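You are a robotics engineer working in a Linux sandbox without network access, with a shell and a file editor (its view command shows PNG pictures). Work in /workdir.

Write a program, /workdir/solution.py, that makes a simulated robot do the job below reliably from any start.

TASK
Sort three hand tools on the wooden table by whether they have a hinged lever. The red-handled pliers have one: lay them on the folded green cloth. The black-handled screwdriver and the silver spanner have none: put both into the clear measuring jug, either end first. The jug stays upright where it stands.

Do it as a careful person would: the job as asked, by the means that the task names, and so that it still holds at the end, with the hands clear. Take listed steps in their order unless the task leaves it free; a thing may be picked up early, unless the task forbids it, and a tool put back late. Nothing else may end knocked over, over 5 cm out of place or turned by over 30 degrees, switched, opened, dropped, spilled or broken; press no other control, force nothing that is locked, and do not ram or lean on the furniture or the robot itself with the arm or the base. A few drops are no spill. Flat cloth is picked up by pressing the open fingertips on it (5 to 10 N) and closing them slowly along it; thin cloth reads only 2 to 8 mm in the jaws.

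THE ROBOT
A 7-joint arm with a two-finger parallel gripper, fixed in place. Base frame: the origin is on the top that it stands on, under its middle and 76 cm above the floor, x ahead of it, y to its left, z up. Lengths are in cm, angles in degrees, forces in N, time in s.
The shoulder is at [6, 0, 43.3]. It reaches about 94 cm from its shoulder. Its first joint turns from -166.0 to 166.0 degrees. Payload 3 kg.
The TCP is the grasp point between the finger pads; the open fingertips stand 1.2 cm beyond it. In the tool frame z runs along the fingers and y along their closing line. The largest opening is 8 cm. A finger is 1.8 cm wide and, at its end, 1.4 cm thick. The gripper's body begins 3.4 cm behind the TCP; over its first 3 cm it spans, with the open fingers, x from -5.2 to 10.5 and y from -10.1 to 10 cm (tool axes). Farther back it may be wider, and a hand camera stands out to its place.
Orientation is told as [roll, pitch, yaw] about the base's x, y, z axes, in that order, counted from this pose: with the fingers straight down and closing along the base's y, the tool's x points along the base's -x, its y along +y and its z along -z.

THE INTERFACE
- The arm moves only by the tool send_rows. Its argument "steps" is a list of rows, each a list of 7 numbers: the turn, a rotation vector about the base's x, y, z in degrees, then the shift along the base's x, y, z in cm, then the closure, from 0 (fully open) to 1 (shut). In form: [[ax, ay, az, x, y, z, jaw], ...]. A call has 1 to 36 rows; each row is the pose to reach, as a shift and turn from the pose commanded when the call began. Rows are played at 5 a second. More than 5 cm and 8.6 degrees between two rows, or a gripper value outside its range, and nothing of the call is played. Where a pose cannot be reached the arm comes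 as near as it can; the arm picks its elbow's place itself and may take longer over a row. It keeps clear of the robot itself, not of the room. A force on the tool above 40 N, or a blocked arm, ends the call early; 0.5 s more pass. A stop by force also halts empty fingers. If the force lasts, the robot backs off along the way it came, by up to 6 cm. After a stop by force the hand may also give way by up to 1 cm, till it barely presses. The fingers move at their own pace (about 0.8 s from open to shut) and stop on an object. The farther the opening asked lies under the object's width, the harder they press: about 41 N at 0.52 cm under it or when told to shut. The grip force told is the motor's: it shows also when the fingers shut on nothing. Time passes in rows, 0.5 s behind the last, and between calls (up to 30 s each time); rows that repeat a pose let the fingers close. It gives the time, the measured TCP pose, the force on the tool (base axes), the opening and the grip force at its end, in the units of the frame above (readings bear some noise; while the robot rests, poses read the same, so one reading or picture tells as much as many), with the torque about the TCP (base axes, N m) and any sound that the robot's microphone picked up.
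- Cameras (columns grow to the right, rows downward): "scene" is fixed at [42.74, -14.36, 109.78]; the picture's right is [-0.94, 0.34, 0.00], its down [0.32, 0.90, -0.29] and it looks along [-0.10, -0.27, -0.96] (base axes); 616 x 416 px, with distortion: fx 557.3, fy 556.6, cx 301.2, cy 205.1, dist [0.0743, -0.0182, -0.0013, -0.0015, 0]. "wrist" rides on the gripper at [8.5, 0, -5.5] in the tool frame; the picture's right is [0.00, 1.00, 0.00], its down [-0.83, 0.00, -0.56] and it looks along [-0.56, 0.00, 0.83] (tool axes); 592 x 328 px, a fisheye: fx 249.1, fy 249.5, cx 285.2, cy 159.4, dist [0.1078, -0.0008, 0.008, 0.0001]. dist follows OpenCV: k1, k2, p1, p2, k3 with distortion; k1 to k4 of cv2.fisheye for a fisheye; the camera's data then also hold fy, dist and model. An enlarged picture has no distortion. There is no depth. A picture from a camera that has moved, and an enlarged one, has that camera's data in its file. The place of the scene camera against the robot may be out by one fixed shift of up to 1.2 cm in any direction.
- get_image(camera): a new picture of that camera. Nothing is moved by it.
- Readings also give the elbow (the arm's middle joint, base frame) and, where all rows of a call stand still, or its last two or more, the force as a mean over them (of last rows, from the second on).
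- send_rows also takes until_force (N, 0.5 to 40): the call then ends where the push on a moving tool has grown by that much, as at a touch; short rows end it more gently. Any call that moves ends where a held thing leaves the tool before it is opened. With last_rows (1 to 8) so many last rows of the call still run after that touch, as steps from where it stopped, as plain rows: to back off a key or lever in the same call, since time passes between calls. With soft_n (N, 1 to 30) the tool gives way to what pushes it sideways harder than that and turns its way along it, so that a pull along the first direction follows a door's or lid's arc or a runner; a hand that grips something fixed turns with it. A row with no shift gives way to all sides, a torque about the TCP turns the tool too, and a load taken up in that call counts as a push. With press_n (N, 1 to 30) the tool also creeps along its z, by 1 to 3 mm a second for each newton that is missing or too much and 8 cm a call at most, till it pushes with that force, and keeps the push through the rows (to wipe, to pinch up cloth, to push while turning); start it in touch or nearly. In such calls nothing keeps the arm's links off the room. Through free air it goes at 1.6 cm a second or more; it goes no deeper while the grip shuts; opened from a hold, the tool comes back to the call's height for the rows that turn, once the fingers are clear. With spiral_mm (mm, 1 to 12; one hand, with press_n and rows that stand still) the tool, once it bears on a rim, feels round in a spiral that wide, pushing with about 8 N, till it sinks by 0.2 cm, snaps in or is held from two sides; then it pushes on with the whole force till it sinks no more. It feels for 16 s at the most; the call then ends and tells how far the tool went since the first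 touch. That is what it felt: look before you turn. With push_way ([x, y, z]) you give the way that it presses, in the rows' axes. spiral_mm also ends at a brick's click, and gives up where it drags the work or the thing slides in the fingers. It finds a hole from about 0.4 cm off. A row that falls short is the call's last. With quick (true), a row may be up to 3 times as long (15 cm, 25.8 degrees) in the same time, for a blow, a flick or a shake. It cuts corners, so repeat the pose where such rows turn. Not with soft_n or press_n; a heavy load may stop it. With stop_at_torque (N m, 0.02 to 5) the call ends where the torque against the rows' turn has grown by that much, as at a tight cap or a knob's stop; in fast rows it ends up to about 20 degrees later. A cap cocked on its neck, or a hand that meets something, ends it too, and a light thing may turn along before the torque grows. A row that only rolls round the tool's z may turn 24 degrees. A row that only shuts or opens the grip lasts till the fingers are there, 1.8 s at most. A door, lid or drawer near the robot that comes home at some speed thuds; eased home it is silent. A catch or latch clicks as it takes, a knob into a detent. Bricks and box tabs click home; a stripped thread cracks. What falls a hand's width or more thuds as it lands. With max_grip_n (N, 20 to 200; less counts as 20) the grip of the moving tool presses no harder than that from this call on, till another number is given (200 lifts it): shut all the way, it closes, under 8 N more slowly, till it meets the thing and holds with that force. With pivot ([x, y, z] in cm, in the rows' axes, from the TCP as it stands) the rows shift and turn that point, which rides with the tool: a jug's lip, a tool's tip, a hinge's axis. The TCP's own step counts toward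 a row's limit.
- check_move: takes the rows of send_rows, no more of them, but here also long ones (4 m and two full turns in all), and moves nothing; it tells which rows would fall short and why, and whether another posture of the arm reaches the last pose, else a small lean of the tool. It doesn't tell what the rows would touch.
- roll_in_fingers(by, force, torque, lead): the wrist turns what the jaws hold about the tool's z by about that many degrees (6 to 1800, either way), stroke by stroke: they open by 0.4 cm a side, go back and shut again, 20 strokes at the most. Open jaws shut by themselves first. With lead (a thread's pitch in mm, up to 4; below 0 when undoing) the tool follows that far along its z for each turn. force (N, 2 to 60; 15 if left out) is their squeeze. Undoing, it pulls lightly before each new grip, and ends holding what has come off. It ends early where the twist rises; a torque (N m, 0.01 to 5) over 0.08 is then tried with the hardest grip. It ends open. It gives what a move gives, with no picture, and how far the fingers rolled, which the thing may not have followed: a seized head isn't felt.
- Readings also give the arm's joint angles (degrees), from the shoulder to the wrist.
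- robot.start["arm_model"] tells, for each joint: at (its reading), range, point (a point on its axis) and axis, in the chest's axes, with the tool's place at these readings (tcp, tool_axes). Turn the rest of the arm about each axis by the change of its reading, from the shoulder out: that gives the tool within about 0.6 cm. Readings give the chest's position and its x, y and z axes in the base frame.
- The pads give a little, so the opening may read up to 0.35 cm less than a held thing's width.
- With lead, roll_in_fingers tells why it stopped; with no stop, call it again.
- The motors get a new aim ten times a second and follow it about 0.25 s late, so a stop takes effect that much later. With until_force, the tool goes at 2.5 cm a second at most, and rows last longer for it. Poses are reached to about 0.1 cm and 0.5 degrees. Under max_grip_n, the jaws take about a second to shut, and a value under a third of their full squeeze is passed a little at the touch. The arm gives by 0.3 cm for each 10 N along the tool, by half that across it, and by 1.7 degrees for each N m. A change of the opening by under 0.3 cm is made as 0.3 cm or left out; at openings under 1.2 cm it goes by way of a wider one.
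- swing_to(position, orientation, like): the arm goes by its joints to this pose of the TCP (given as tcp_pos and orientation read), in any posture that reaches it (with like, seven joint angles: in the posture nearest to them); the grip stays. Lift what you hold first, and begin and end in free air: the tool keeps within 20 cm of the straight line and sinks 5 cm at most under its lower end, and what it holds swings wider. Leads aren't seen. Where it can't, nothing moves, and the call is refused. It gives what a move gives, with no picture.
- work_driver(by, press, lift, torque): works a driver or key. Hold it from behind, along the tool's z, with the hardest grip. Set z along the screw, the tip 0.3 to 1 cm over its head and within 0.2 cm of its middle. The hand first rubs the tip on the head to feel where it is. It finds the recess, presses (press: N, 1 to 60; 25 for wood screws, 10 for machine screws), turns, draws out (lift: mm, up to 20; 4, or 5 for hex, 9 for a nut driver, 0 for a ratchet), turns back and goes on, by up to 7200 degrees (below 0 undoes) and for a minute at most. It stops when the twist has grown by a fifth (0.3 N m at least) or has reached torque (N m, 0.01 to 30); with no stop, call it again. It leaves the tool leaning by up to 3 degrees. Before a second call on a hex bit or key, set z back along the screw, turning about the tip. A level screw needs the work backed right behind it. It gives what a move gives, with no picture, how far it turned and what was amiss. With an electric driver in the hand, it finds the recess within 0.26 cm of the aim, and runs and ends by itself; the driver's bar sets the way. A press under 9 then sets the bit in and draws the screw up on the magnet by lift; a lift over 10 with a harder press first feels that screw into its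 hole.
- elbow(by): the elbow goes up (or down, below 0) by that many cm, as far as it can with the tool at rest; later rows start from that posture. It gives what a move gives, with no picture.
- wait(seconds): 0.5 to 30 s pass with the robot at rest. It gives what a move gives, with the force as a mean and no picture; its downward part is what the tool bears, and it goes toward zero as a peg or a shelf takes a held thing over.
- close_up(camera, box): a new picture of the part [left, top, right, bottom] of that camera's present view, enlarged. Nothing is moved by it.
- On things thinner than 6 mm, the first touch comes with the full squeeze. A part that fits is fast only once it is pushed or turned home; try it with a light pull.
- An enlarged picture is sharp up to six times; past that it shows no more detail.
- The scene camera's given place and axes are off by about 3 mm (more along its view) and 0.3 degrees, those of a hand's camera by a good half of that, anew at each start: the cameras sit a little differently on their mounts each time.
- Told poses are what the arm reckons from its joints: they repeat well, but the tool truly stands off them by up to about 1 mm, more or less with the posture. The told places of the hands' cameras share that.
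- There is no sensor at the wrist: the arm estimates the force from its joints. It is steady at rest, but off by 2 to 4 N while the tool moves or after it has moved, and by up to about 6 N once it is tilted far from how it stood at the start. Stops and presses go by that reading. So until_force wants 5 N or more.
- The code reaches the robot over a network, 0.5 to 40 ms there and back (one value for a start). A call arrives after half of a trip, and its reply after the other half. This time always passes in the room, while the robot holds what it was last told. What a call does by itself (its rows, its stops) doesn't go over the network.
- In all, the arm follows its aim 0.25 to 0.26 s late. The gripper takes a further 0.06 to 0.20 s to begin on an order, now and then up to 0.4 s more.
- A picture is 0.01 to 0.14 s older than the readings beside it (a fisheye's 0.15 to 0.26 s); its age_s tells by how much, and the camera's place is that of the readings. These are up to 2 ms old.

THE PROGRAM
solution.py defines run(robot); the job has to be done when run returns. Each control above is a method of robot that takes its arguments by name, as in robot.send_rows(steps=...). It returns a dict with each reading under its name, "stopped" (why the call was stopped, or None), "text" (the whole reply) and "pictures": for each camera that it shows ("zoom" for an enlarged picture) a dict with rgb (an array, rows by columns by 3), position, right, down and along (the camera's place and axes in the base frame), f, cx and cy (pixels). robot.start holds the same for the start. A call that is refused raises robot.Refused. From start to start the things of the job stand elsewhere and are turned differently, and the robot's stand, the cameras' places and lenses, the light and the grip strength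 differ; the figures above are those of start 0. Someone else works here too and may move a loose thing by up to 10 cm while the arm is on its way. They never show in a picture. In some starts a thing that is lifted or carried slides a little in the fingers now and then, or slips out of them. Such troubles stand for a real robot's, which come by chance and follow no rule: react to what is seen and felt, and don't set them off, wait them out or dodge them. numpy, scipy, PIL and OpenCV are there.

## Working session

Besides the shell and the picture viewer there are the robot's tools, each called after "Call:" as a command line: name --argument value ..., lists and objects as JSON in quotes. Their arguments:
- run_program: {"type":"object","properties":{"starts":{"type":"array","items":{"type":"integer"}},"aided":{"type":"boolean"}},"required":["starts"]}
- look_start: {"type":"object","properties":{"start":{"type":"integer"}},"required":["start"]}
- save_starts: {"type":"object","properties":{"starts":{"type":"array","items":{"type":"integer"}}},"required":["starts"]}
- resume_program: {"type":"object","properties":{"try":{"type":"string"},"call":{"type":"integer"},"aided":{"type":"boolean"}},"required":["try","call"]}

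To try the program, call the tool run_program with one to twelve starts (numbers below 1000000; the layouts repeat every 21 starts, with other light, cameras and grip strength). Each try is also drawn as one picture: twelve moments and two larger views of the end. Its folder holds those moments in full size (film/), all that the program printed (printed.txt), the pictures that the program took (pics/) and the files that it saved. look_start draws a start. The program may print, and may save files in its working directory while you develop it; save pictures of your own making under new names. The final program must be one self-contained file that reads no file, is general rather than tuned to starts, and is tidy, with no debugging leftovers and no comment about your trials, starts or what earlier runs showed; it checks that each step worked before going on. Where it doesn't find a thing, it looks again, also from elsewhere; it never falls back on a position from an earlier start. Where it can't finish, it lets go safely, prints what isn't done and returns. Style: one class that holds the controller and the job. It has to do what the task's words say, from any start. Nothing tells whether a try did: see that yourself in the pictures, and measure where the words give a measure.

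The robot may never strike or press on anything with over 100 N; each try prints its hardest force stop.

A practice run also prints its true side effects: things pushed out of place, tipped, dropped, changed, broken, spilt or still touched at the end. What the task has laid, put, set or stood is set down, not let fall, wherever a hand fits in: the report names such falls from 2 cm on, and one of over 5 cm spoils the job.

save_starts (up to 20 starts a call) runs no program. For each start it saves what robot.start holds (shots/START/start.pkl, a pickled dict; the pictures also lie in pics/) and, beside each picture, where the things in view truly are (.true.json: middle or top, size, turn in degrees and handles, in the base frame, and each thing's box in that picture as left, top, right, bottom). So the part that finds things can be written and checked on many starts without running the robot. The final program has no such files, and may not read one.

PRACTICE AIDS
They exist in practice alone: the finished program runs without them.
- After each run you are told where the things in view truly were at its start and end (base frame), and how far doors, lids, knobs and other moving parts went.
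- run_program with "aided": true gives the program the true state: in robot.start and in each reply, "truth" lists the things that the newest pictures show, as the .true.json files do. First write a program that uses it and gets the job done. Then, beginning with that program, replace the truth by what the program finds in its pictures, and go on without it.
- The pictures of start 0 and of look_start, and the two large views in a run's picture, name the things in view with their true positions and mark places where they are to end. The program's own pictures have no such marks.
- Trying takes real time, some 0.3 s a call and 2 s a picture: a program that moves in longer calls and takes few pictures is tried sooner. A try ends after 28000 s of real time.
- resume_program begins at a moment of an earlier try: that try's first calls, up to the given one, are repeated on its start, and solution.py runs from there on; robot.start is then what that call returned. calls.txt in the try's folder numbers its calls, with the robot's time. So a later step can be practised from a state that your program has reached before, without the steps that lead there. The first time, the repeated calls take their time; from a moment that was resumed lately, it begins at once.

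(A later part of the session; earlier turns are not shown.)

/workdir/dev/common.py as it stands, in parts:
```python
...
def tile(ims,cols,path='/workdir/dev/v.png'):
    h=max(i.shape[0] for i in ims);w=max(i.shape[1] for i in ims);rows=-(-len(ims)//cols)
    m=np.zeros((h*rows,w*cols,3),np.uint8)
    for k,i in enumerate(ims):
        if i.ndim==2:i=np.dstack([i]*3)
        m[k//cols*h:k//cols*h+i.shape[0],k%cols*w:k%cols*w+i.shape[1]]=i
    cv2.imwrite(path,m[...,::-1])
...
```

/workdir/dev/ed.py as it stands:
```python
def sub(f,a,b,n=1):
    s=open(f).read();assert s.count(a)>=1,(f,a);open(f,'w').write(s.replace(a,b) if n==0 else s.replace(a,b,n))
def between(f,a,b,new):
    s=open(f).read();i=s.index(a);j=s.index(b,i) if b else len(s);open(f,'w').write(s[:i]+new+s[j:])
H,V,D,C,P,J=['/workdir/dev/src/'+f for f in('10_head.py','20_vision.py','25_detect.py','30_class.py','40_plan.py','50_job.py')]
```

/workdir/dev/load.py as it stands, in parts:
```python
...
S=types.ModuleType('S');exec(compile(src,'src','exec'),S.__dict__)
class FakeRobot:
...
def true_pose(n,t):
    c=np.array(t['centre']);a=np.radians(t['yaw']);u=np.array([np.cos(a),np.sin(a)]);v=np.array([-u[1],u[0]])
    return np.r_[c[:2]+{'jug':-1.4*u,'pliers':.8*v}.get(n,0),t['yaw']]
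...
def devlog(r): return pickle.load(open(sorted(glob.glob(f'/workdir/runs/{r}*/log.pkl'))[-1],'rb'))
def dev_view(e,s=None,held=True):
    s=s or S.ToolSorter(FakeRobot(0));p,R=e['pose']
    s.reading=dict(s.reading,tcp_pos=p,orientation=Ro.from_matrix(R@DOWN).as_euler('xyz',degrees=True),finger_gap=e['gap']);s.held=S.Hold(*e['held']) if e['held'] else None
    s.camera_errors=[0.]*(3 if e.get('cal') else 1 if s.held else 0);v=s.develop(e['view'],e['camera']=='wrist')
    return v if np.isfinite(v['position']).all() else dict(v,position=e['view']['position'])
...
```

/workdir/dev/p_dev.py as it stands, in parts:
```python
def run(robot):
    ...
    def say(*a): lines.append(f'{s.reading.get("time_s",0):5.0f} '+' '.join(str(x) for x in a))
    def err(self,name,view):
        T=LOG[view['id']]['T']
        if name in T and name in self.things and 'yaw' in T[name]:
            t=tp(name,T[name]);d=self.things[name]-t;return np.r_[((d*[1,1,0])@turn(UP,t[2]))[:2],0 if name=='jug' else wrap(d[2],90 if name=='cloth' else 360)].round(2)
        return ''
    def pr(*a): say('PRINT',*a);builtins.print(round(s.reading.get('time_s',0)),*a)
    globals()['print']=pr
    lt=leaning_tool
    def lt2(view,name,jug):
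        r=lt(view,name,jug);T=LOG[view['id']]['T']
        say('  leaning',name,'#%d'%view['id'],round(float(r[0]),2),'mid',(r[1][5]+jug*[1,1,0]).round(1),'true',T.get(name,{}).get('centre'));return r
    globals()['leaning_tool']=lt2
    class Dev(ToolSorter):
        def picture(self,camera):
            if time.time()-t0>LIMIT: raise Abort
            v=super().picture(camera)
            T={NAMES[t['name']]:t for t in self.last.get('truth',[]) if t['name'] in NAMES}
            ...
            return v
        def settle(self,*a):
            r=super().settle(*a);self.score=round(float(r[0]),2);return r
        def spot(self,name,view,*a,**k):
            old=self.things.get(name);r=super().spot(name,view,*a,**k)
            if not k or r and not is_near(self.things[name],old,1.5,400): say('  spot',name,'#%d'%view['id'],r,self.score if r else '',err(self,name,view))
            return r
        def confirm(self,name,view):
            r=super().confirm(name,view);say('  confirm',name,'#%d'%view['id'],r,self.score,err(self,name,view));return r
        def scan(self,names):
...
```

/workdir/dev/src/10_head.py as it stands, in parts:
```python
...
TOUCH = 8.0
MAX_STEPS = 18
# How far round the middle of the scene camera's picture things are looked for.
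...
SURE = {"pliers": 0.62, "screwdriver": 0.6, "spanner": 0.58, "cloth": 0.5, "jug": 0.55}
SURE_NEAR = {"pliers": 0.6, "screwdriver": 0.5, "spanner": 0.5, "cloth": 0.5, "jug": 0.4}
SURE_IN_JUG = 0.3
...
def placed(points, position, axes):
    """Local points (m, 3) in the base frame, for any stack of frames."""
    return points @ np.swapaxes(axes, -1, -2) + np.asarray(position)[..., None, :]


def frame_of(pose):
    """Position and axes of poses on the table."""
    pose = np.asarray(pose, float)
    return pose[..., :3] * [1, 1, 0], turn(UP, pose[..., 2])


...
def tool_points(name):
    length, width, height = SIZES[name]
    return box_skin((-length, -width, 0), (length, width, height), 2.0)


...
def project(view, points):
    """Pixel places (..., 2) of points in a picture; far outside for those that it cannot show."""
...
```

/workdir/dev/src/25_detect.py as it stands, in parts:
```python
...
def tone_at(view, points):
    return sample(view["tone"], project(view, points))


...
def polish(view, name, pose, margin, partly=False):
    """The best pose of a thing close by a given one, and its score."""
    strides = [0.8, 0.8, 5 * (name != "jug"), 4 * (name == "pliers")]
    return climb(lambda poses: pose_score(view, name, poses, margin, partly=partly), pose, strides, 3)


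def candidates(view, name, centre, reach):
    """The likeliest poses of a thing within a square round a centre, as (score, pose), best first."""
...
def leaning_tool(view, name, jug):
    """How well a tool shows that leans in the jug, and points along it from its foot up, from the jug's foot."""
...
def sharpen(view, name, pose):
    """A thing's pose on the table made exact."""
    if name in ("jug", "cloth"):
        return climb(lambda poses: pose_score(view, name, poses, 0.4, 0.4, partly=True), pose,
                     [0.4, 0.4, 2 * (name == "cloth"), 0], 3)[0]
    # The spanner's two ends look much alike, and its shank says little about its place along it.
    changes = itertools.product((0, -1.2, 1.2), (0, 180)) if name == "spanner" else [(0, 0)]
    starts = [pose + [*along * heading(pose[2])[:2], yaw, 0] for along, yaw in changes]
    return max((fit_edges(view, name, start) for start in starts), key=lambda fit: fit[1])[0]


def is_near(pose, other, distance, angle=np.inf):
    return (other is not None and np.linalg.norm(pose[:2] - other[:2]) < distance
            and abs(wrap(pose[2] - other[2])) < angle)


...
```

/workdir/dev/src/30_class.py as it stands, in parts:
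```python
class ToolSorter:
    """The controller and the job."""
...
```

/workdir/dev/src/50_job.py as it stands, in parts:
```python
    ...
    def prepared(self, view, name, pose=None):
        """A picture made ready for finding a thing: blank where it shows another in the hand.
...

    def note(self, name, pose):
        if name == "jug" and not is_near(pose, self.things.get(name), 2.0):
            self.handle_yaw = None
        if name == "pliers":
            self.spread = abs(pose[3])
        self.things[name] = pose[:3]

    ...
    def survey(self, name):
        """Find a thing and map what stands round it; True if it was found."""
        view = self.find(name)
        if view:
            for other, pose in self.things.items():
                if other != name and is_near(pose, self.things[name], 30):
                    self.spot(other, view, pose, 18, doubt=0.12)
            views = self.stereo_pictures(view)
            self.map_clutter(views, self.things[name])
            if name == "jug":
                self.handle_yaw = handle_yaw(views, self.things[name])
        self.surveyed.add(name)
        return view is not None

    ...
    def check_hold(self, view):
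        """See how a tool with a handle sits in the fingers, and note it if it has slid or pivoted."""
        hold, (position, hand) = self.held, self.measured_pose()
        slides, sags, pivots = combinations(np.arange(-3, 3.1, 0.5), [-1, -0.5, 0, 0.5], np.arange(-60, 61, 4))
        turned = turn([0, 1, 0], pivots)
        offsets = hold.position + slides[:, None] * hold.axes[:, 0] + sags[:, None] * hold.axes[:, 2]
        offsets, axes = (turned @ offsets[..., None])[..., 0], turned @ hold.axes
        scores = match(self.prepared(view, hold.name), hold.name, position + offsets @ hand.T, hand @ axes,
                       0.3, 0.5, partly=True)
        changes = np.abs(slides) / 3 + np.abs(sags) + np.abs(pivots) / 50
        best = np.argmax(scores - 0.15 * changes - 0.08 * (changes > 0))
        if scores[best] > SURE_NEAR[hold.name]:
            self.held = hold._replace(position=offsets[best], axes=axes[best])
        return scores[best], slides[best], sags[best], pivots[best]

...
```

View /workdir/dev/v.png

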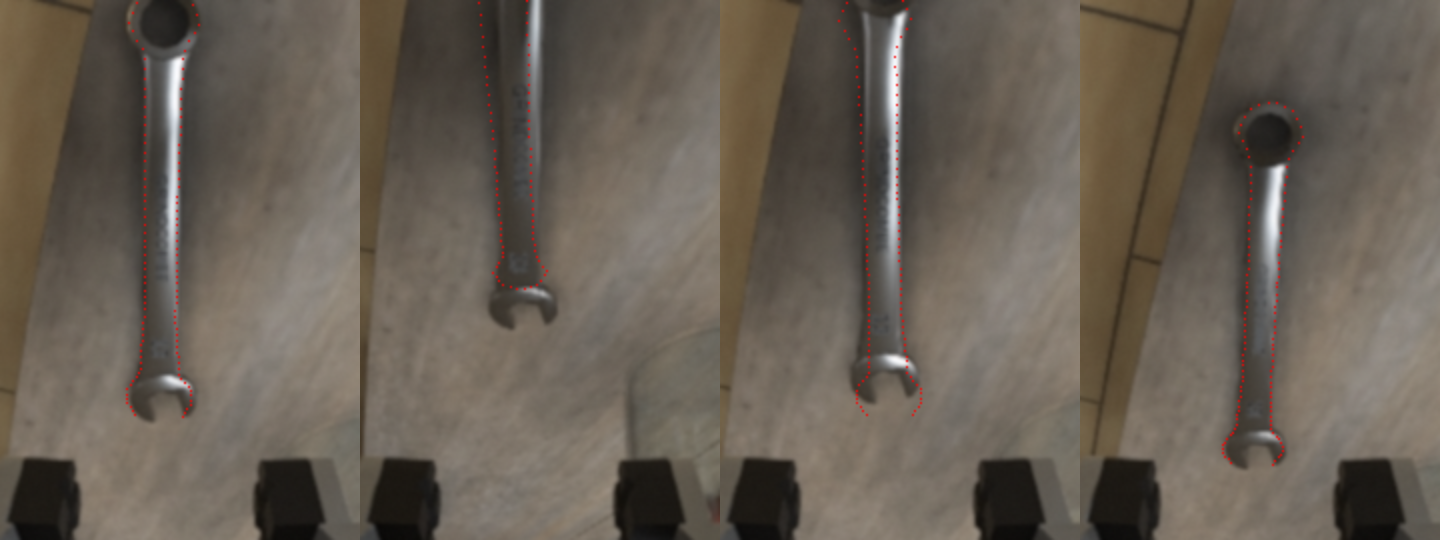

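```bash
cd /workdir/dev; python3 - <<'E'
from ed import *
sub(D,'''    changes = itertools.product((0, -1.2, 1.2), (0, 180)) if name == "spanner" else [(0, 0)]
''','''    whole = np.isfinite(tone_at(view, placed(tool_points(name), *frame_of(pose)))).all()
    changes = itertools.product((0, -1.2, 1.2), (0, 180)) if name == "spanner" and whole else [(0, 0)]
''')
between(J,'    def settle(','    def note(','''    def spot(self, name, view, centre, reach, least=0.0):
        """Look for a thing round a centre in a picture, and note its pose if it shows well."""
        found = candidates(self.prepared(view, name), name, centre, reach)
        if not found or found[0][0] < max(SURE[name], least):
            return False
        self.note(name, sharpen(self.prepared(view, name, found[0][1]), name, found[0][1]))
        return True

    def confirm(self, name, view):
        """Whether a near picture shows a thing, at least in part, where it was; its pose is made exact."""
        before = np.append(self.things[name], self.spread * (name == "pliers"))
        near = self.prepared(view, name, before)
        score = polish(near, name, before, 0.5, partly=True)[1]
        if not self.spot(name, view, before, 14, least=score + 0.1):
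            if score < SURE_NEAR[name]:
                self.surveyed.discard(name)
                return False
            self.note(name, sharpen(near, name, before))
        return is_near(self.things[name], before, 1.5, np.inf if name == "jug" else 8)

''')
sub(J,'doubt=0.12','least=SURE[other] + 0.12')
sub(H,'"pliers": 0.6, "screwdriver": 0.5, "spanner": 0.5, "cloth": 0.5, "jug": 0.4}','"pliers": 0.55, "screwdriver": 0.45, "spanner": 0.27, "cloth": 0.42, "jug": 0.36}')
sub(H,'MAX_STEPS = 18','MAX_STEPS = 30')
sub(J,'if scores[best] > SURE_NEAR[hold.name]:','if scores[best] > SURE[hold.name]:')
f='p_dev.py'
between(f,'        def settle(','        def spot(','')
sub(f,"    lt=leaning_tool\n","""    po=polish;SC=[0]
    def po2(*a,**k):
        r=po(*a,**k)
        if k: SC[0]=round(float(r[1]),2)
        return r
    ca=candidates;CS=[0]
    def ca2(*a):
        r=ca(*a);CS[0]=round(float(r[0][0]),2) if r else 0;return r
    globals().update(polish=po2,candidates=ca2)
    lt=leaning_tool
""")
sub(f,"r,self.score if r else ''","r,CS[0]");sub(f,"r,self.score,err","r,SC[0],CS[0],err")
E
cat > t_lean.py <<'E'
from load import *
import warnings;warnings.simplefilter('ignore')
np.set_printoptions(suppress=True,precision=2,linewidth=200)
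ims=[]
for a in sys.argv[1:]:
  r,ids=a.split(':');L=devlog(r)
  for i in map(int,ids.split(',')):
    e=L[i];s=S.ToolSorter(FakeRobot(0));v=dev_view(e,s);j=true_pose('jug',e['T']['jug']);K=3;c=S.project(v,j*[1,1,0]+[0,0,8]);x0,y0=max(0,int(c[0])-60),max(0,int(c[1])-60)
    im=cv2.resize(e['view']['rgb'][y0:y0+120,x0:x0+120],None,fx=K,fy=K,interpolation=cv2.INTER_CUBIC)
    for n in('spanner','screwdriver'):
        sc,sp=S.leaning_tool(v,n,j);print(r,i,n,round(float(sc),2),sp[5]+j*[1,1,0],e['T'].get(n,{}).get('centre'))
        for p in S.project(v,sp+j*[1,1,0]): cv2.circle(im,tuple(((p-[x0,y0]+.5)*K).astype(int).tolist()),2,(255,0,0) if n=='spanner' else (0,255,0),-1)
    ims.append(im)
tile(ims,min(4,len(ims)))
E
python3 t_lean.py 019_start0:2,41,46 019_start9:2,40,52 014_start9:118 011_start13:35
```

```text
019_start0 2 spanner 0.34 [ 50.19 -54.82   9.45] [59.8, -33.5, 0.4]
019_start0 2 screwdriver 0.11 [ 53.83 -57.12   9.16] [42.9, -30.7, 1.4]
019_start0 41 spanner 0.32 [ 50.68 -59.73   9.15] [52.0, -60.0, 8.5]
019_start0 41 screwdriver 0.16 [ 50.74 -59.57  10.33] [42.9, -30.7, 1.4]
019_start0 46 spanner 0.31 [ 49.96 -55.4    9.29] [52.0, -60.0, 8.5]
019_start0 46 screwdriver 0.32 [ 51.8  -59.86  10.1 ] [54.0, -57.7, 8.6]
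019_start9 2 spanner 0.33 [95.8   5.38  9.09] [80.8, -7.9, 0.4]
019_start9 2 screwdriver 0.12 [100.75   4.08  10.26] [53.5, 15.1, 1.4]
019_start9 40 spanner 0.37 [101.04   4.33   9.27] [94.2, 2.6, 8.4]
019_start9 40 screwdriver 0.19 [96.44  3.03  9.25] [53.5, 15.1, 1.4]
019_start9 52 spanner 0.25 [95.16 -0.19  9.27] [94.3, 2.9, 8.4]
019_start9 52 screwdriver 0.45 [97.98  0.88  9.3 ] [97.4, 1.4, 8.6]
014_start9 118 spanner 0.34 [98.48  5.76  9.19] [97.2, 5.4, 8.6]
014_start9 118 screwdriver 0.21 [98.15  5.87 10.42] [53.5, 15.1, 1.4]
011_start13 35 spanner 0.41 [56.26 59.81  9.44] [62.5, 58.0, 8.6]
011_start13 35 screwdriver 0.17 [61.5  60.79 10.18] [59.3, 58.4, 27.4]
```

View /workdir/dev/v.png

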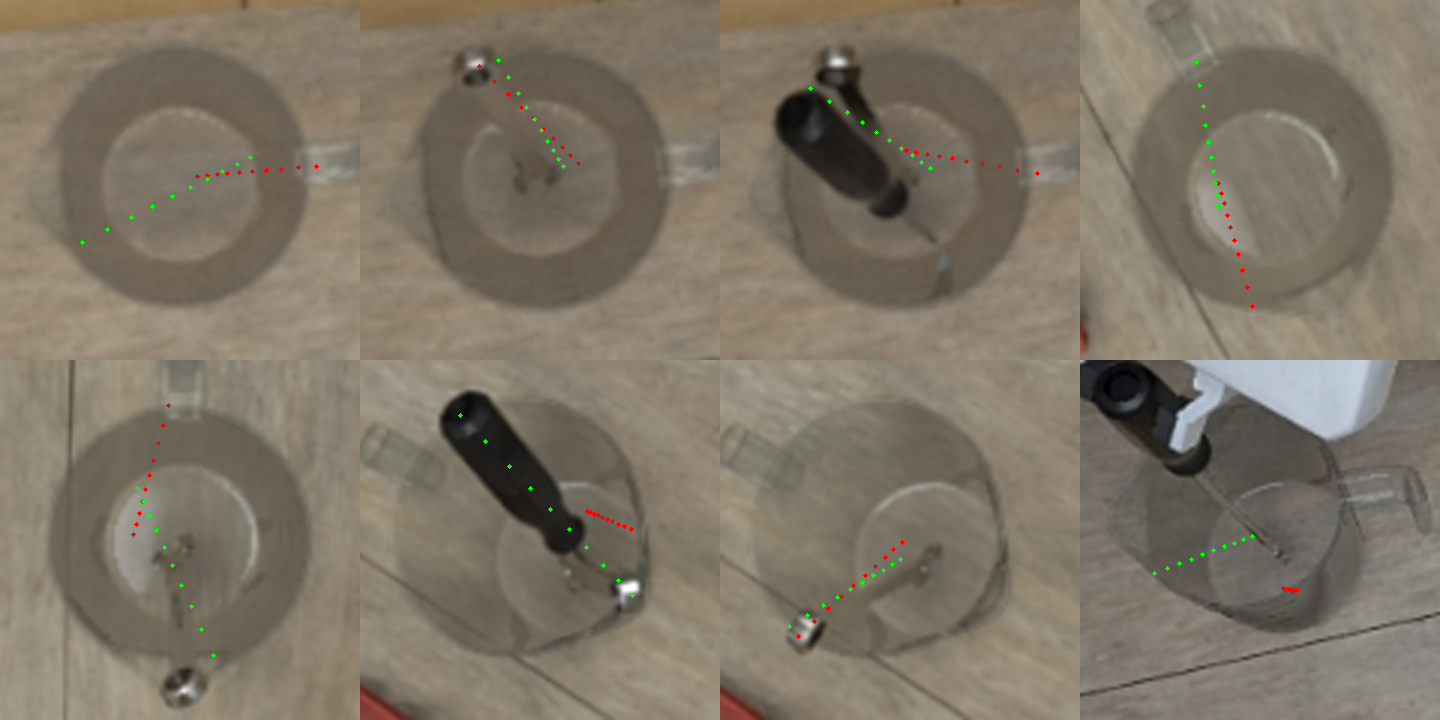

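```bash
cd /workdir; wc -l dev/src/*.py; cat dev/src/10_head.py dev/src/20_vision.py
```

```text
  197 dev/src/10_head.py
  101 dev/src/20_vision.py
  231 dev/src/25_detect.py
  434 dev/src/30_class.py
  166 dev/src/40_plan.py
  327 dev/src/50_job.py
 1456 total
"""Lay the pliers on the green cloth; put the spanner and the screwdriver into the jug.

Lengths are in cm and angles in degrees. A thing's pose is (x, y, yaw) on the table, a hand pose
is a position and a rotation matrix whose columns are the tool's axes, all in the base frame.
"""
import itertools
from collections import namedtuple

import cv2
import numpy as np
from scipy import ndimage
from scipy.spatial.transform import Rotation

UP = np.array([0.0, 0.0, 1.0])
FINGERS_DOWN = np.diag([-1.0, 1.0, -1.0])
MAX_OPENING = 8.0
LOOK_HEIGHT = 10.0
TOUCH = 8.0
MAX_STEPS = 30
# How far round the middle of the scene camera's picture things are looked for.
SEARCH_REACH = 70

# The hand as boxes (low corner, high corner) in the tool frame; fingers from their pad's face.
HAND_BOXES = [((-2.1, -10.2, -10.5), (2.1, 10.2, -3.4)), ((-5.2, -1.7, -11.0), (-2.1, 1.7, -4.6)),
              ((7.5, -1.5, -8.4), (9.6, 1.5, -4.8)), ((9.6, -1.5, -7.8), (11.0, 1.5, -6.2)),
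              ((2.1, -0.6, -10.0), (7.5, 0.6, -7.0)),
              ((-4.5, -4.5, -18.0), (4.5, 4.5, -10.5)), ((0.0, -9.0, -15.5), (8.5, 0.0, -11.0))]
FINGER_BOXES = [((-0.9, 0.0, -0.8), (0.9, 1.4, 1.2)), ((-1.05, 0.4, -3.4), (1.05, 2.6, -0.8))]
# The robot's stand (plate, post) as boxes in the base frame.
STAND_BOXES = [((-20.0, -13.2, 6.0), (15.2, 21.7, 10.0)), ((-19.0, 13.0, 10.0), (-13.0, 19.0, 150.0))]

JUG_HEIGHT, JUG_RIM, JUG_FOOT, JUG_FLOOR = 14.5, 5.95, 5.0, 0.4
JUG_SPOUT, JUG_HANDLE, JUG_HANDLE_TOP = 7.3, 10.1, 13.6
# Half length, half width and height of the things that lie flat.
SIZES = {"pliers": (8.6, 2.55, 1.6), "screwdriver": (9.45, 1.55, 2.75),
         "spanner": (8.65, 1.45, 0.9), "cloth": (8.05, 8.4, 2.1)}

# How a surface differs from the table: weights on brightness, red/green and green/blue.
RED, GREEN, BLACK, STEEL = (0, 2.5, 0), (0, -3.0, 0), (-2.0, 0, 0), (0, -10.0, -10.0)
# The parts of each thing: look, height and the left half of the outline, with the outside on
# its left. A thing's x axis points to the pliers' nose, the driver's tip, the spanner's open end.
OUTLINES = {
    "pliers": [(RED, 1.0, [(1.5, 0.75), (-2, 1.25), (-5, 1.48), (-8.6, 1.5), (-8.6, 2.55), (-5, 2.68),
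                           (-2, 2.47), (1.5, 2.15), (1.5, 0.75)]),
               (STEEL, 1.0, [(3.2, 1.2), (6.8, 1.2), (8.6, 0.6), (8.6, 0)])],
    "screwdriver": [(BLACK, 1.5, [(-9.45, 0), (-9.45, 1.35), (-3, 1.55), (-0.6, 0.95), (1.3, 1.2), (1.3, 0.5)]),
                    (STEEL, 1.4, [(2, 0.25), (9.2, 0.25)])],
    "spanner": [(STEEL, 0.7, [(-8.65, 0), (-8.35, 0.73), (-7.6, 1.03), (-6.7, 0.58), (-2, 0.55)]),
                (STEEL, 0.5, [(-2, 0.55), (3, 0.62), (5.9, 0.85)]),
                (STEEL, 0.5, [(5.9, 0.85), (6.6, 1.35), (7.4, 1.47), (8.4, 1.0)])],
    "cloth": [(GREEN, 1.5, [(-8, 0), (-8, 8.2), (8, 8.2), (8, 0)])]}

# Where the pliers' hinge is; their halves may lie spread by an angle about it.
HINGE = 4.6
# The middle of the dark hole in the spanner's ring.
RING = np.array([-7.6, 0.0, 0.8])
# A point of each thing that shows the look of its first part.
ANCHORS = {"pliers": (-4, 2, 0), "screwdriver": (-5, 0, 0), "spanner": (0, 0, 0), "cloth": (0, 0, 0)}
TOOLS = ("pliers", "spanner", "screwdriver")

# Grips across a tool as (x, y, width there, cost): near its balance point to carry it "flat", at
# one end to hold it "upright", and wherever the fingers can get at it to "slide" it on the table.
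GRIPS = {
    "flat": {"pliers": [(0.6, 0, 4.9, 0.0), (-1.2, 0, 5.1, 0.5), (-3.0, 0, 5.3, 1.2)],
             "screwdriver": [(-4.0, 0, 3.1, 0.0), (-6.0, 0, 3.1, 0.3), (-8.0, 0, 3.0, 0.9)],
             "spanner": [(0.3, 0, 1.2, 0.0), (-1.0, 0, 1.15, 0.8), (1.6, 0, 1.25, 0.8)]},
    "upright": {"screwdriver": [(-6.6, 0, 3.1, 0.0), (-7.6, 0, 3.1, 0.2)],
                "spanner": [(-7.6, 0, 2.05, 0.0)]},
    "slide": {"pliers": [(6.0, 0, 2.4, 0.0), (-7.0, 0, 5.2, 0.0), (-7.0, 2.05, 1.2, 0.5), (-7.0, -2.05, 1.2, 0.5)],
              "screwdriver": [(-8.0, 0, 3.0, 0.0), (-4.0, 0, 3.1, 0.0), (0.0, 0, 2.1, 0.2), (4.0, 0, 0.55, 0.5),
                              (7.5, 0, 0.55, 0.7)],
              "spanner": [(-7.6, 0, 2.05, 0.0), (-4.0, 0, 1.15, 0.0), (4.0, 0, 1.4, 0.0), (7.2, 0, 2.9, 0.2)]}}
GOALS = {"pliers": "cloth", "spanner": "jug", "screwdriver": "jug"}
FINAL_USE = {"pliers": "flat", "spanner": "upright", "screwdriver": "upright"}
# The score from which a thing counts as seen: anywhere, from near where it is expected, and in the jug.
SURE = {"pliers": 0.62, "screwdriver": 0.6, "spanner": 0.58, "cloth": 0.5, "jug": 0.55}
SURE_NEAR = {"pliers": 0.55, "screwdriver": 0.45, "spanner": 0.27, "cloth": 0.42, "jug": 0.36}
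SURE_IN_JUG = 0.3

# The grid on which the clutter is mapped: its low corner and its cells of 1 cm.
GRID_LOW, GRID_SHAPE = np.array([-30.0, -110.0, 0.0]), (150, 220, 48)

# A tool in the hand: its frame in the hand's, its width in the grip, and the opening that frees it.
Hold = namedtuple("Hold", "name position axes width opening")
# A hand pose at the work, and the points through which the TCP leaves it.
Move = namedtuple("Move", "cost position axes way")


def unit(v):
    v = np.asarray(v, float)
    return v / (np.linalg.norm(v, axis=-1, keepdims=True) + 1e-12)


def heading(yaw):
    """The level unit vector(s) at a yaw."""
    a = np.radians(yaw)
    return np.stack([np.cos(a), np.sin(a), np.zeros_like(a)], -1)


def bearing(v):
    return np.degrees(np.arctan2(v[..., 1], v[..., 0]))


def wrap(angle, period=360.0):
    return (angle + period / 2) % period - period / 2


def turn(axis, angle):
    """Rotation matrices about an axis, one for each angle."""
    vectors = np.radians(np.asarray(angle, float))[..., None] * np.asarray(axis, float)
    return Rotation.from_rotvec(vectors.reshape(-1, 3)).as_matrix().reshape(vectors.shape + (3,))


def aim(yaw, tilt):
    """Hand axes with the camera behind the fingers as seen along yaw, the fingers tilted ahead."""
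    return turn(UP, yaw) @ turn([0, -1, 0], tilt) @ FINGERS_DOWN


def yaw_and_swing(axes):
    """Hand axes as the yaw of the upright hand and the rotation vector that then tilts it."""
    fingers = axes[..., 2]
    swing = unit(np.cross(fingers, UP)) * np.arccos(np.clip(-fingers[..., 2:], -1, 1))
    return bearing(Rotation.from_rotvec(-swing).apply(-axes[..., 0])), swing


def placed(points, position, axes):
    """Local points (m, 3) in the base frame, for any stack of frames."""
    return points @ np.swapaxes(axes, -1, -2) + np.asarray(position)[..., None, :]


def frame_of(pose):
    """Position and axes of poses on the table."""
    pose = np.asarray(pose, float)
    return pose[..., :3] * [1, 1, 0], turn(UP, pose[..., 2])


def spread_out(points, spreads):
    """Points (m, 3) of the shut pliers, for each angle by which they are spread."""
    sideways = np.sign(points[:, 1:2]) * np.abs(points[:, :1] - HINGE) * [0, 1, 0]
    return points + np.tan(np.radians(spreads) / 2)[..., None, None] * sideways


def combinations(*values):
    """One flat array for each list of values, so that every combination occurs once."""
    return [a.ravel() for a in np.meshgrid(*values, indexing="ij")]


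def box_skin(low, high, spacing):
    ticks = [np.linspace(a, b, int(np.ceil((b - a) / spacing)) + 1) for a, b in zip(low, high)]
    points = np.stack(combinations(*ticks), -1)
    return points[(np.isclose(points, low) | np.isclose(points, high)).any(1)]


def box_distance(points, low, high):
    """Distance of points from a box; below zero inside it."""
    beyond = [np.maximum(a - values, values - b) for a, b, values in zip(low, high, np.moveaxis(points, -1, 0))]
    return np.sqrt(sum(np.maximum(part, 0) ** 2 for part in beyond)) + np.minimum(np.max(beyond, 0), 0)


def tool_points(name):
    length, width, height = SIZES[name]
    return box_skin((-length, -width, 0), (length, width, height), 2.0)


def hand_boxes(opening):
    boxes = list(HAND_BOXES)
    for (x0, y0, z0), (x1, y1, z1) in FINGER_BOXES:
        boxes.append(((x0, y0 + opening / 2, z0), (x1, y1 + opening / 2, z1)))
        boxes.append(((x0, -y1 - opening / 2, z0), (x1, -y0 - opening / 2, z1)))
    return boxes


def hand_points(opening, spacing=2.0):
    return np.vstack([box_skin(low, high, spacing) for low, high in hand_boxes(opening)])


def project(view, points):
    """Pixel places (..., 2) of points in a picture; far outside for those that it cannot show."""
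    offsets = np.float32(points - view["position"])
    x, y, z = np.tensordot(np.float32([view["right"], view["down"], view["along"]]), offsets, (1, -1))
    k = [float(value) for value in view.get("dist", ())]
    if view.get("model") == "fisheye":
        r = np.hypot(x, y) + 1e-9
        t = np.arctan2(r, z)
        gain = t * np.polyval(np.float32([*k[3::-1], 1.0]), t * t) / r
        a, b, shown = x * gain, y * gain, t < 1.0
    else:
        a, b = x / np.maximum(z, 1e-3), y / np.maximum(z, 1e-3)
        r2 = a * a + b * b
        shown = r2 < 3.0
        if k:
            r2 = np.minimum(r2, 3.0)
            gain = 1 + r2 * (k[0] + r2 * (k[1] + r2 * k[4]))
            a, b = (a * gain + 2 * k[2] * a * b + k[3] * (r2 + 2 * a * a),
                    b * gain + 2 * k[3] * a * b + k[2] * (r2 + 2 * b * b))
    pixels = np.stack([view["cx"] + view["f"] * a, view["cy"] + view.get("fy", view["f"]) * b], -1)
    return np.where(shown[..., None], pixels, -1000.0).astype(np.float32)


def sample(image, pixels):
    """An image's values at pixel places (..., 2); NaN outside of it."""
    flat = pixels.reshape(-1, 2)
    rows = np.resize(flat, (len(flat) // 1024 + 1, 1024, 2))
    values = cv2.remap(image, rows, None, cv2.INTER_LINEAR, borderValue=(np.nan,) * 4)
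    return values.reshape(-1, *image.shape[2:])[:len(flat)].reshape(pixels.shape[:-1] + image.shape[2:])


def silhouette(view, bodies):
    """The pixels that convex bodies, each given by points on it, cover or nearly cover."""
    covered = np.zeros(view["rgb"].shape[:2], np.uint8)
    for points in bodies:
        pixels = project(view, points)
        pixels = pixels[pixels[:, 0] > -1000]
        if len(pixels):
            cv2.fillConvexPoly(covered, cv2.convexHull(pixels.astype(np.int32)), 1)
    return cv2.dilate(covered, np.ones((9, 9))) > 0


def camera_error(view, position, axes, gap):
    """How far the wrist camera sits below its told place, going by the dark fingertips; NaN if in doubt."""
    edge = np.stack(combinations([0.75], np.outer([-1, 1], gap / 2 + np.arange(0.15, 0.8, 0.1)), [1.08]), -1)
    errors = np.arange(-0.7, 0.7, 0.02)
    inside, outside = (sample(view["colour"], project(view, placed(
        edge + way * UP, position - errors[:, None] * view["down"], axes))).mean(-1) for way in (-0.07, 0.07))
    scores = np.tanh(outside - inside).mean(1)
    return errors[scores.argmax()] if scores.max() > 0.35 else np.nan


def table_grid(centre, reach, step):
    """Points on the table (rows along y, columns along x) within a square round a centre."""
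    ticks = np.arange(-reach, reach + step / 2, step)
    x, y = np.meshgrid(centre[0] + ticks, centre[1] + ticks)
    return np.stack([x, y, np.zeros_like(x)], -1)


def along_rays(view, ground, height):
    """Where the rays from a camera to points of the table's plane pass a height."""
    return ground + (view["position"] - ground) * (np.asarray(height)[..., None] / view["position"][2])


def surface_heights(views, ground, step):
    """The height at which each ray of the first view meets something, by a plane sweep.

    The floor reads as below zero; NaN stands where the views do not overlap.
    """
    levels = np.concatenate([[-76.0], np.arange(0, 0.6 * views[0]["position"][2])])
    window = int(2.2 / step) | 1
    first = sample(views[0]["colour"], project(views[0], ground))
    exposures = [np.nanmedian(sample(view["colour"], project(view, ground)) - first) for view in views[1:]]
    costs = []
    for level in levels:
        points = along_rays(views[0], ground, level)
        total, weight = 0.0, 0.0
        for view, exposure in zip(views[1:], exposures):
            change = sample(view["colour"], project(view, points)) - first - exposure
            shown = np.isfinite(change[..., 0]).astype(np.float32)
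            change = np.nan_to_num(change).astype(np.float32)
            drift = np.clip(cv2.blur(change, (2 * window + 1,) * 2), -0.08, 0.08)
            total = total + np.minimum(np.abs(change - drift).mean(-1), 0.25) * shown
            weight = weight + shown
        share = cv2.blur(weight, (window, window))
        near = cv2.blur(total, (window, window)) / (share + 1e-6)
        wide = cv2.blur(total, (3 * window,) * 2) / (cv2.blur(weight, (3 * window,) * 2) + 1e-6)
        costs.append(np.where(share > 0.8, (near + 0.25 * wide + 0.006) * (1.4 - 0.2 * share), np.nan))
    costs = np.array(costs)
    known = np.isfinite(costs[1])
    handicap = np.where(levels < 0, 1.15, 1 + 0.06 * np.minimum(levels, 4) + 0.015 * levels)
    heights = levels[(np.nan_to_num(costs, nan=9.0) * handicap[:, None, None]).argmin(0)]
    return np.where(known, ndimage.median_filter(heights, window), np.nan)


def tones(colour):
    """Log colours as brightness, red against green and green against blue, less those of the table.

    The table has the commonest of the greyish-brown tones.
    """
    tone = colour @ np.array([[0.3, 1, 0], [0.5, -1, 1], [0.2, 0, -1]], np.float32)
    table, some = np.array([4.95, 0.09, 0.125], np.float32), tone[::2, ::2].reshape(-1, 3)
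    for spread in ((0.55, 0.11, 0.11), (0.4, 0.07, 0.08)):
        near = some[(np.abs(some - table) < spread).all(-1)]
        table = np.median(near, axis=0) if len(near) else table
    return tone - table


def wooden(tone):
    """Where a picture shows the smooth table or the yellower floor."""
    shown = np.isfinite(tone[..., 0])
    change = np.nan_to_num(tone)
    light, red, yellow = np.moveaxis(cv2.GaussianBlur(change, (0, 0), 0.8), -1, 0)
    white = light - 2 * red - 2 * yellow > 0.4
    coloured = ((light < -0.45) | (yellow < -0.09) | (yellow > 0.5)
                | (np.abs(red - 0.25 * np.maximum(yellow, 0)) > 0.085))
    levels = np.uint8(np.clip(128 + 100 * change[..., 0], 0, 255))
    speckled = cv2.blur(np.float32(cv2.absdiff(levels, cv2.medianBlur(levels, 9)) > 7), (11, 11)) > 0.4
    other = cv2.morphologyEx(np.uint8(coloured | speckled), cv2.MORPH_OPEN, np.ones((3, 3)))
    other = cv2.morphologyEx(other | white, cv2.MORPH_CLOSE, np.ones((9, 9))) > 0
    labels, _ = ndimage.label(~other & shown)
    return (labels > 0) & (np.bincount(labels.ravel())[labels] > 2500)
```

```bash
cd /workdir; cat dev/src/25_detect.py
```

```text
def outline(corners, height, spacing):
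    """Points along a half outline and its mirror image, with their outward normals."""
    corners = np.array(corners, float)
    marks = np.concatenate([[0], np.cumsum(np.linalg.norm(np.diff(corners, axis=0), axis=1))])
    count = int(np.ceil(marks[-1] / spacing))
    places = (np.arange(count) + 0.5) / count * marks[-1]
    points = np.stack([np.interp(places, marks, corners[:, 0]), np.interp(places, marks, corners[:, 1]),
                       np.full(count, height)], -1)
    normals = unit(np.diff(corners, axis=0))[np.searchsorted(marks, places) - 1] @ [[0, 1, 0], [-1, 0, 0]]
    return np.vstack([points, points * [1, -1, 1]]), np.vstack([normals, normals * [1, -1, 1]])


def tone_at(view, points):
    return sample(view["tone"], project(view, points))


def shown_mean(values, leniency=0.75):
    """The mean along the last axis; what is not shown counts a little against it."""
    shown = np.isfinite(values)
    return np.nansum(values, -1) / (leniency * shown.sum(-1) + (1 - leniency) * shown.shape[-1])


def bell(*deviations):
    """Near one while all scaled deviations are under about a half, and near zero from one on."""
    return np.exp(-sum(np.square(np.square(deviation)) for deviation in deviations))


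def table_likeness(tone):
    """One for the table, shaded or not, and nearly so for the floor beside it; else toward zero."""
    light, red, yellow = np.moveaxis(tone, -1, 0)
    floor = np.clip(yellow, 0, 0.4)
    return bell((light + 0.05) / 0.55, (red - 0.25 * floor) / 0.09, (yellow - floor) / 0.1) * (1 - floor / 2)


def match(view, name, positions, axes, margin, spacing, partly=False, spreads=0.0):
    """How well a thing's outline shows in a picture, up to 1, for a stack of frames.

    With `partly`, what is hidden or out of view hardly counts against it.
    """
    parts = []
    for look, height, corners in OUTLINES[name]:
        points, normals = outline(corners, height, spacing)
        depth = np.minimum(margin, np.minimum(np.abs(points[:, 1:2]) + normals[:, :1] ** 2, 0.6))
        points = spread_out(points, spreads)
        inside = tone_at(view, placed(points - depth * normals, positions, axes))
        outside = tone_at(view, placed(points + margin * normals, positions, axes))
        light, red, yellow = np.moveaxis(inside, -1, 0)
        contrast = (inside - outside) @ np.float32(look)
        if look == STEEL:
            contrast = (contrast + 1.5 * np.abs(light - outside[..., 0])) * bell(np.minimum(light, 0) / 0.7)
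        edges = np.tanh(contrast)
        if look in (STEEL, BLACK):
            edges *= bell((red + 0.06) / 0.18, (yellow + 0.08) / 0.2)
        if name in ("spanner", "screwdriver"):
            edges *= table_likeness(outside)
        parts.append(edges)
    if partly:
        whole = shown_mean(np.concatenate(parts, -1), 0.92)
        scores = [np.where(np.isfinite(edges).mean(-1) > 0.4, shown_mean(edges, 0.92), whole) for edges in parts]
        return (whole + np.min(scores, 0)) / 2
    scores = [shown_mean(edges) for edges in parts]
    score = (np.mean(scores, 0) + np.min(scores, 0)) / 2
    if name == "spanner":
        # Cables and rails look alike, but go on past its ends.
        beyond = np.stack(combinations([-11.5, -10.5, -9.6, 9.6, 10.5, 11.5], [-0.7, 0, 0.7], [0.0]), -1)
        bare = np.nan_to_num(table_likeness(tone_at(view, placed(beyond, positions, axes))), nan=0.8)
        score *= 0.4 + 0.6 * np.minimum(bare[..., :9].mean(-1), bare[..., 9:].mean(-1))
    return score


def jug_match(view, centres, margin, count, partly):
    """How well the silhouette of the jug, a little darker than what lies behind it, shows."""
    camera = view["position"]
    normals = heading(np.arange(count) * 360 / count)
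    feet = centres[:, None] + JUG_FOOT * normals
    rims = centres[:, None] + JUG_RIM * normals + JUG_HEIGHT * UP
    rims = camera + (rims - camera) * camera[2] / (camera[2] - JUG_HEIGHT)
    points = np.where(((rims - feet) * normals).sum(-1, keepdims=True) > 0, rims, feet)
    # The straight sides between the foot's arc and the rim's.
    jumps = np.roll(points, -1, 1) - points
    sides = np.argsort(np.linalg.norm(jumps, axis=-1), 1)[:, -2:].repeat(count // 12, 1)
    rows = np.arange(len(centres))[:, None]
    parts = np.tile((np.arange(count // 12) + 0.5) / (count // 12), 2)[:, None]
    points = np.concatenate([points, points[rows, sides] + parts * jumps[rows, sides]], 1)
    normals = np.concatenate([np.broadcast_to(normals, feet.shape), np.cross(unit(jumps[rows, sides]), UP)], 1)
    steps = tone_at(view, points - margin * normals) - tone_at(view, points + margin * normals)
    darker = np.tanh(-steps[..., 0] / 0.1) * np.exp(-(steps[..., 0] / 0.6) ** 2 - (steps[..., 1:] ** 2).sum(-1) / 0.04)
    return shown_mean(darker, 0.92 if partly else 0.75)


def pose_score(view, name, poses, margin, spacing=0.8, partly=False):
    """How well a thing shows at poses to which the pliers' spread is added as a fourth number."""
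    positions, axes = frame_of(poses)
    if name == "jug":
        return jug_match(view, positions, margin, 12 * int(4 / spacing), partly)
    return match(view, name, positions, axes, margin, spacing, partly, np.abs(poses[:, 3]))


def climb(score, start, strides, rounds):
    """A local maximum of a function of stacked vectors, by ever finer grids round the best."""
    best = np.array(start, float)
    offsets = np.stack(combinations(*[[0, -1, -0.5, 0.5, 1] if s else [0] for s in strides]), -1) * strides
    for done in range(rounds):
        trials = best + offsets * 0.55 ** done
        values = score(trials)
        best = trials[values.argmax()]
    return best, values.max()


def polish(view, name, pose, margin, partly=False):
    """The best pose of a thing close by a given one, and its score."""
    strides = [0.8, 0.8, 5 * (name != "jug"), 4 * (name == "pliers")]
    return climb(lambda poses: pose_score(view, name, poses, margin, partly=partly), pose, strides, 3)


def candidates(view, name, centre, reach):
    """The likeliest poses of a thing within a square round a centre, as (score, pose), best first."""
    step = {"jug": 1.0, "cloth": 1.0}.get(name, 0.4)
    ground = table_grid(centre, reach, step)
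    if name == "jug":
        poses = ground[np.isfinite(tone_at(view, ground)[..., 0])] @ np.eye(3, 4)
    else:
        look, height, _ = OUTLINES[name][0]
        tone = cv2.GaussianBlur(np.nan_to_num(tone_at(view, ground + height * UP)), (0, 0), 0.7)
        feature = tone @ look
        size = 25 if name == "cloth" else 13
        peaks = cv2.morphologyEx(feature, cv2.MORPH_TOPHAT, np.ones((size, size))) > 0.45
        if name in ("spanner", "screwdriver"):
            peaks &= cv2.blur(table_likeness(tone), (19, 19)) > 0.3
        if name == "spanner":
            peaks &= (ndimage.rank_filter(feature, -4, 3) <= feature) & (tone[..., 0] > -0.7)
        else:
            peaks &= np.indices(peaks.shape).sum(0) % 2 == 0
        yaws, spreads = combinations(np.arange(0, 180, 10) if name == "cloth" else np.arange(0, 360, 6),
                                     [0, 11, 22] if name == "pliers" else [0])
        anchors = placed(spread_out(np.array([ANCHORS[name]]), spreads), np.zeros(3), turn(UP, yaws))[:, 0]
        poses = ground[peaks][:, None] @ np.eye(3, 4) + np.column_stack([-anchors[:, :2], yaws, spreads])
        poses = poses.reshape(-1, 4)
    if not len(poses):
        return []
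    for spacing, keep in ((2.0, 600), (0.8, 100)):
        scores = np.concatenate([pose_score(view, name, part, 0.8, spacing)
                                 for part in np.array_split(poses, len(poses) // 5000 + 1)])
        poses = poses[np.argsort(-scores)[:keep]]
    found = []
    while len(poses) and len(found) < 4:
        pose, score = polish(view, name, poses[0], 0.6)
        found.append((score, pose))
        poses = poses[(np.linalg.norm((poses - pose)[:, :2], axis=1) > 3)
                      | (np.abs(wrap((poses - pose)[:, 2])) > 90) & (name in TOOLS)][1:]
    return sorted(found, key=lambda entry: -entry[0])


def handle_yaw(views, pose):
    """The direction of the jug's handle, a darker and greyer bar by the rim; None if in doubt."""
    yaws = np.arange(0, 360, 4)
    frames = frame_of(pose * [1, 1, 0] + yaws[:, None] * UP)
    inside = np.stack(combinations(np.arange(6.8, 9.4, 0.5), [-0.55, 0.55], [13.0]), -1)
    outside = np.vstack([inside * [1, 3.1, 1], [[10.9, -0.5, 13], [10.9, 0.5, 13]] * 2])
    inside = np.vstack([inside, inside[-2:], inside[-2:]])
    steps = np.array([tone_at(view, placed(inside, *frames)) - tone_at(view, placed(outside, *frames))
                      for view in views])
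    edges = np.tanh(steps @ [-8, -15, -15]) * bell(steps[..., 0] / 0.4, *np.moveaxis(steps[..., 1:] / 0.15, -1, 0))
    scores = shown_mean(edges).mean(0)
    best = yaws[scores.argmax()]
    rival = scores[np.abs(wrap(yaws - best)) > 25].max()
    return best if scores.max() > max(0.35, 1.4 * rival) else None


def leaning_tool(view, name, jug):
    """How well a tool shows that leans in the jug, and points along it from its foot up, from the jug's foot."""
    length, _, height = SIZES[name]
    yaws, backs, asides = combinations(np.arange(0, 360, 5), np.arange(-1, 4.6, 0.5), np.arange(-3, 3.1, 0.5))
    feet = asides[:, None] * heading(yaws + 90) - backs[:, None] * heading(yaws) + 0.8 * UP
    down = unit(feet - (JUG_RIM - 0.3 - height / 2) * heading(yaws) - JUG_HEIGHT * UP)
    middles = jug * [1, 1, 0] + feet - length * down
    side = unit(np.cross(view["position"] - middles, down))
    axes = np.stack([down, side, np.cross(down, side)], -1)
    scores = match(view, name, middles - height / 2 * axes[..., 2], axes, 0.6, 0.8)
    best = np.where(np.hypot(backs, asides) < JUG_FOOT - 0.3, scores, -1).argmax()
    return scores[best], feet[best] - np.linspace(0, 2 * length - 1, 10)[:, None] * down[best]


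def fit_edges(view, name, pose):
    """A tool's pose fitted closely to the edges that show, and how clearly they then do."""
    parts = [outline(corners, height, 0.3) for _, height, corners in OUTLINES[name]]
    if name == "spanner":
        parts.append(outline(heading(np.arange(0, 181, 20))[:, :2] * 0.68 + RING[:2], 0.9, 0.2))
    points, normals = map(np.vstack, zip(*parts))
    points = spread_out(points, abs(pose[3]))
    pixel = np.linalg.norm(placed(points, *frame_of(pose)) - view["position"], axis=1, keepdims=True) / view["f"]
    # The few edges across the tool count nearly as much as the many along it.
    weights = normals[:, :2] ** 2 / np.sum(normals[:, :2] ** 2, 0) @ [0.6, 1]

    def strength(poses, margin):
        frames, reach = frame_of(poses), normals * np.maximum(margin, 1.3 * pixel)
        steps = tone_at(view, placed(points - reach, *frames)) - tone_at(view, placed(points + reach, *frames))
        edges = np.nan_to_num(np.tanh(np.linalg.norm(steps * [3, 8, 8], axis=-1)), nan=0.3) @ weights
        if name == "spanner":
            hole = tone_at(view, placed(RING + 0.45 * heading(np.arange(0, 360, 45)), *frames))[..., 0]
            edges += 0.4 * np.nan_to_num(np.tanh(-2.5 * hole)).mean(-1)
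        return edges

    for margin, stride in ((0.3, 0.6), (0.15, 0.24), (0.0, 0.09)):
        pose = climb(lambda poses: strength(poses, margin), pose, stride * np.array([1, 1, 5, 0]), 2)[0]
    return pose, strength(pose[None], 0.15)[0]


def sharpen(view, name, pose):
    """A thing's pose on the table made exact."""
    if name in ("jug", "cloth"):
        return climb(lambda poses: pose_score(view, name, poses, 0.4, 0.4, partly=True), pose,
                     [0.4, 0.4, 2 * (name == "cloth"), 0], 3)[0]
    # The spanner's two ends look much alike, and its shank says little about its place along it.
    whole = np.isfinite(tone_at(view, placed(tool_points(name), *frame_of(pose)))).all()
    changes = itertools.product((0, -1.2, 1.2), (0, 180)) if name == "spanner" and whole else [(0, 0)]
    starts = [pose + [*along * heading(pose[2])[:2], yaw, 0] for along, yaw in changes]
    return max((fit_edges(view, name, start) for start in starts), key=lambda fit: fit[1])[0]


def is_near(pose, other, distance, angle=np.inf):
    return (other is not None and np.linalg.norm(pose[:2] - other[:2]) < distance
            and abs(wrap(pose[2] - other[2])) < angle)


def tool_parts(name):
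    """Points on each convex part of a tool."""
    return [np.vstack([outline(corners, height, 0.5)[0] for height in (0, SIZES[name][2])])
            for _, _, corners in OUTLINES[name]]
```

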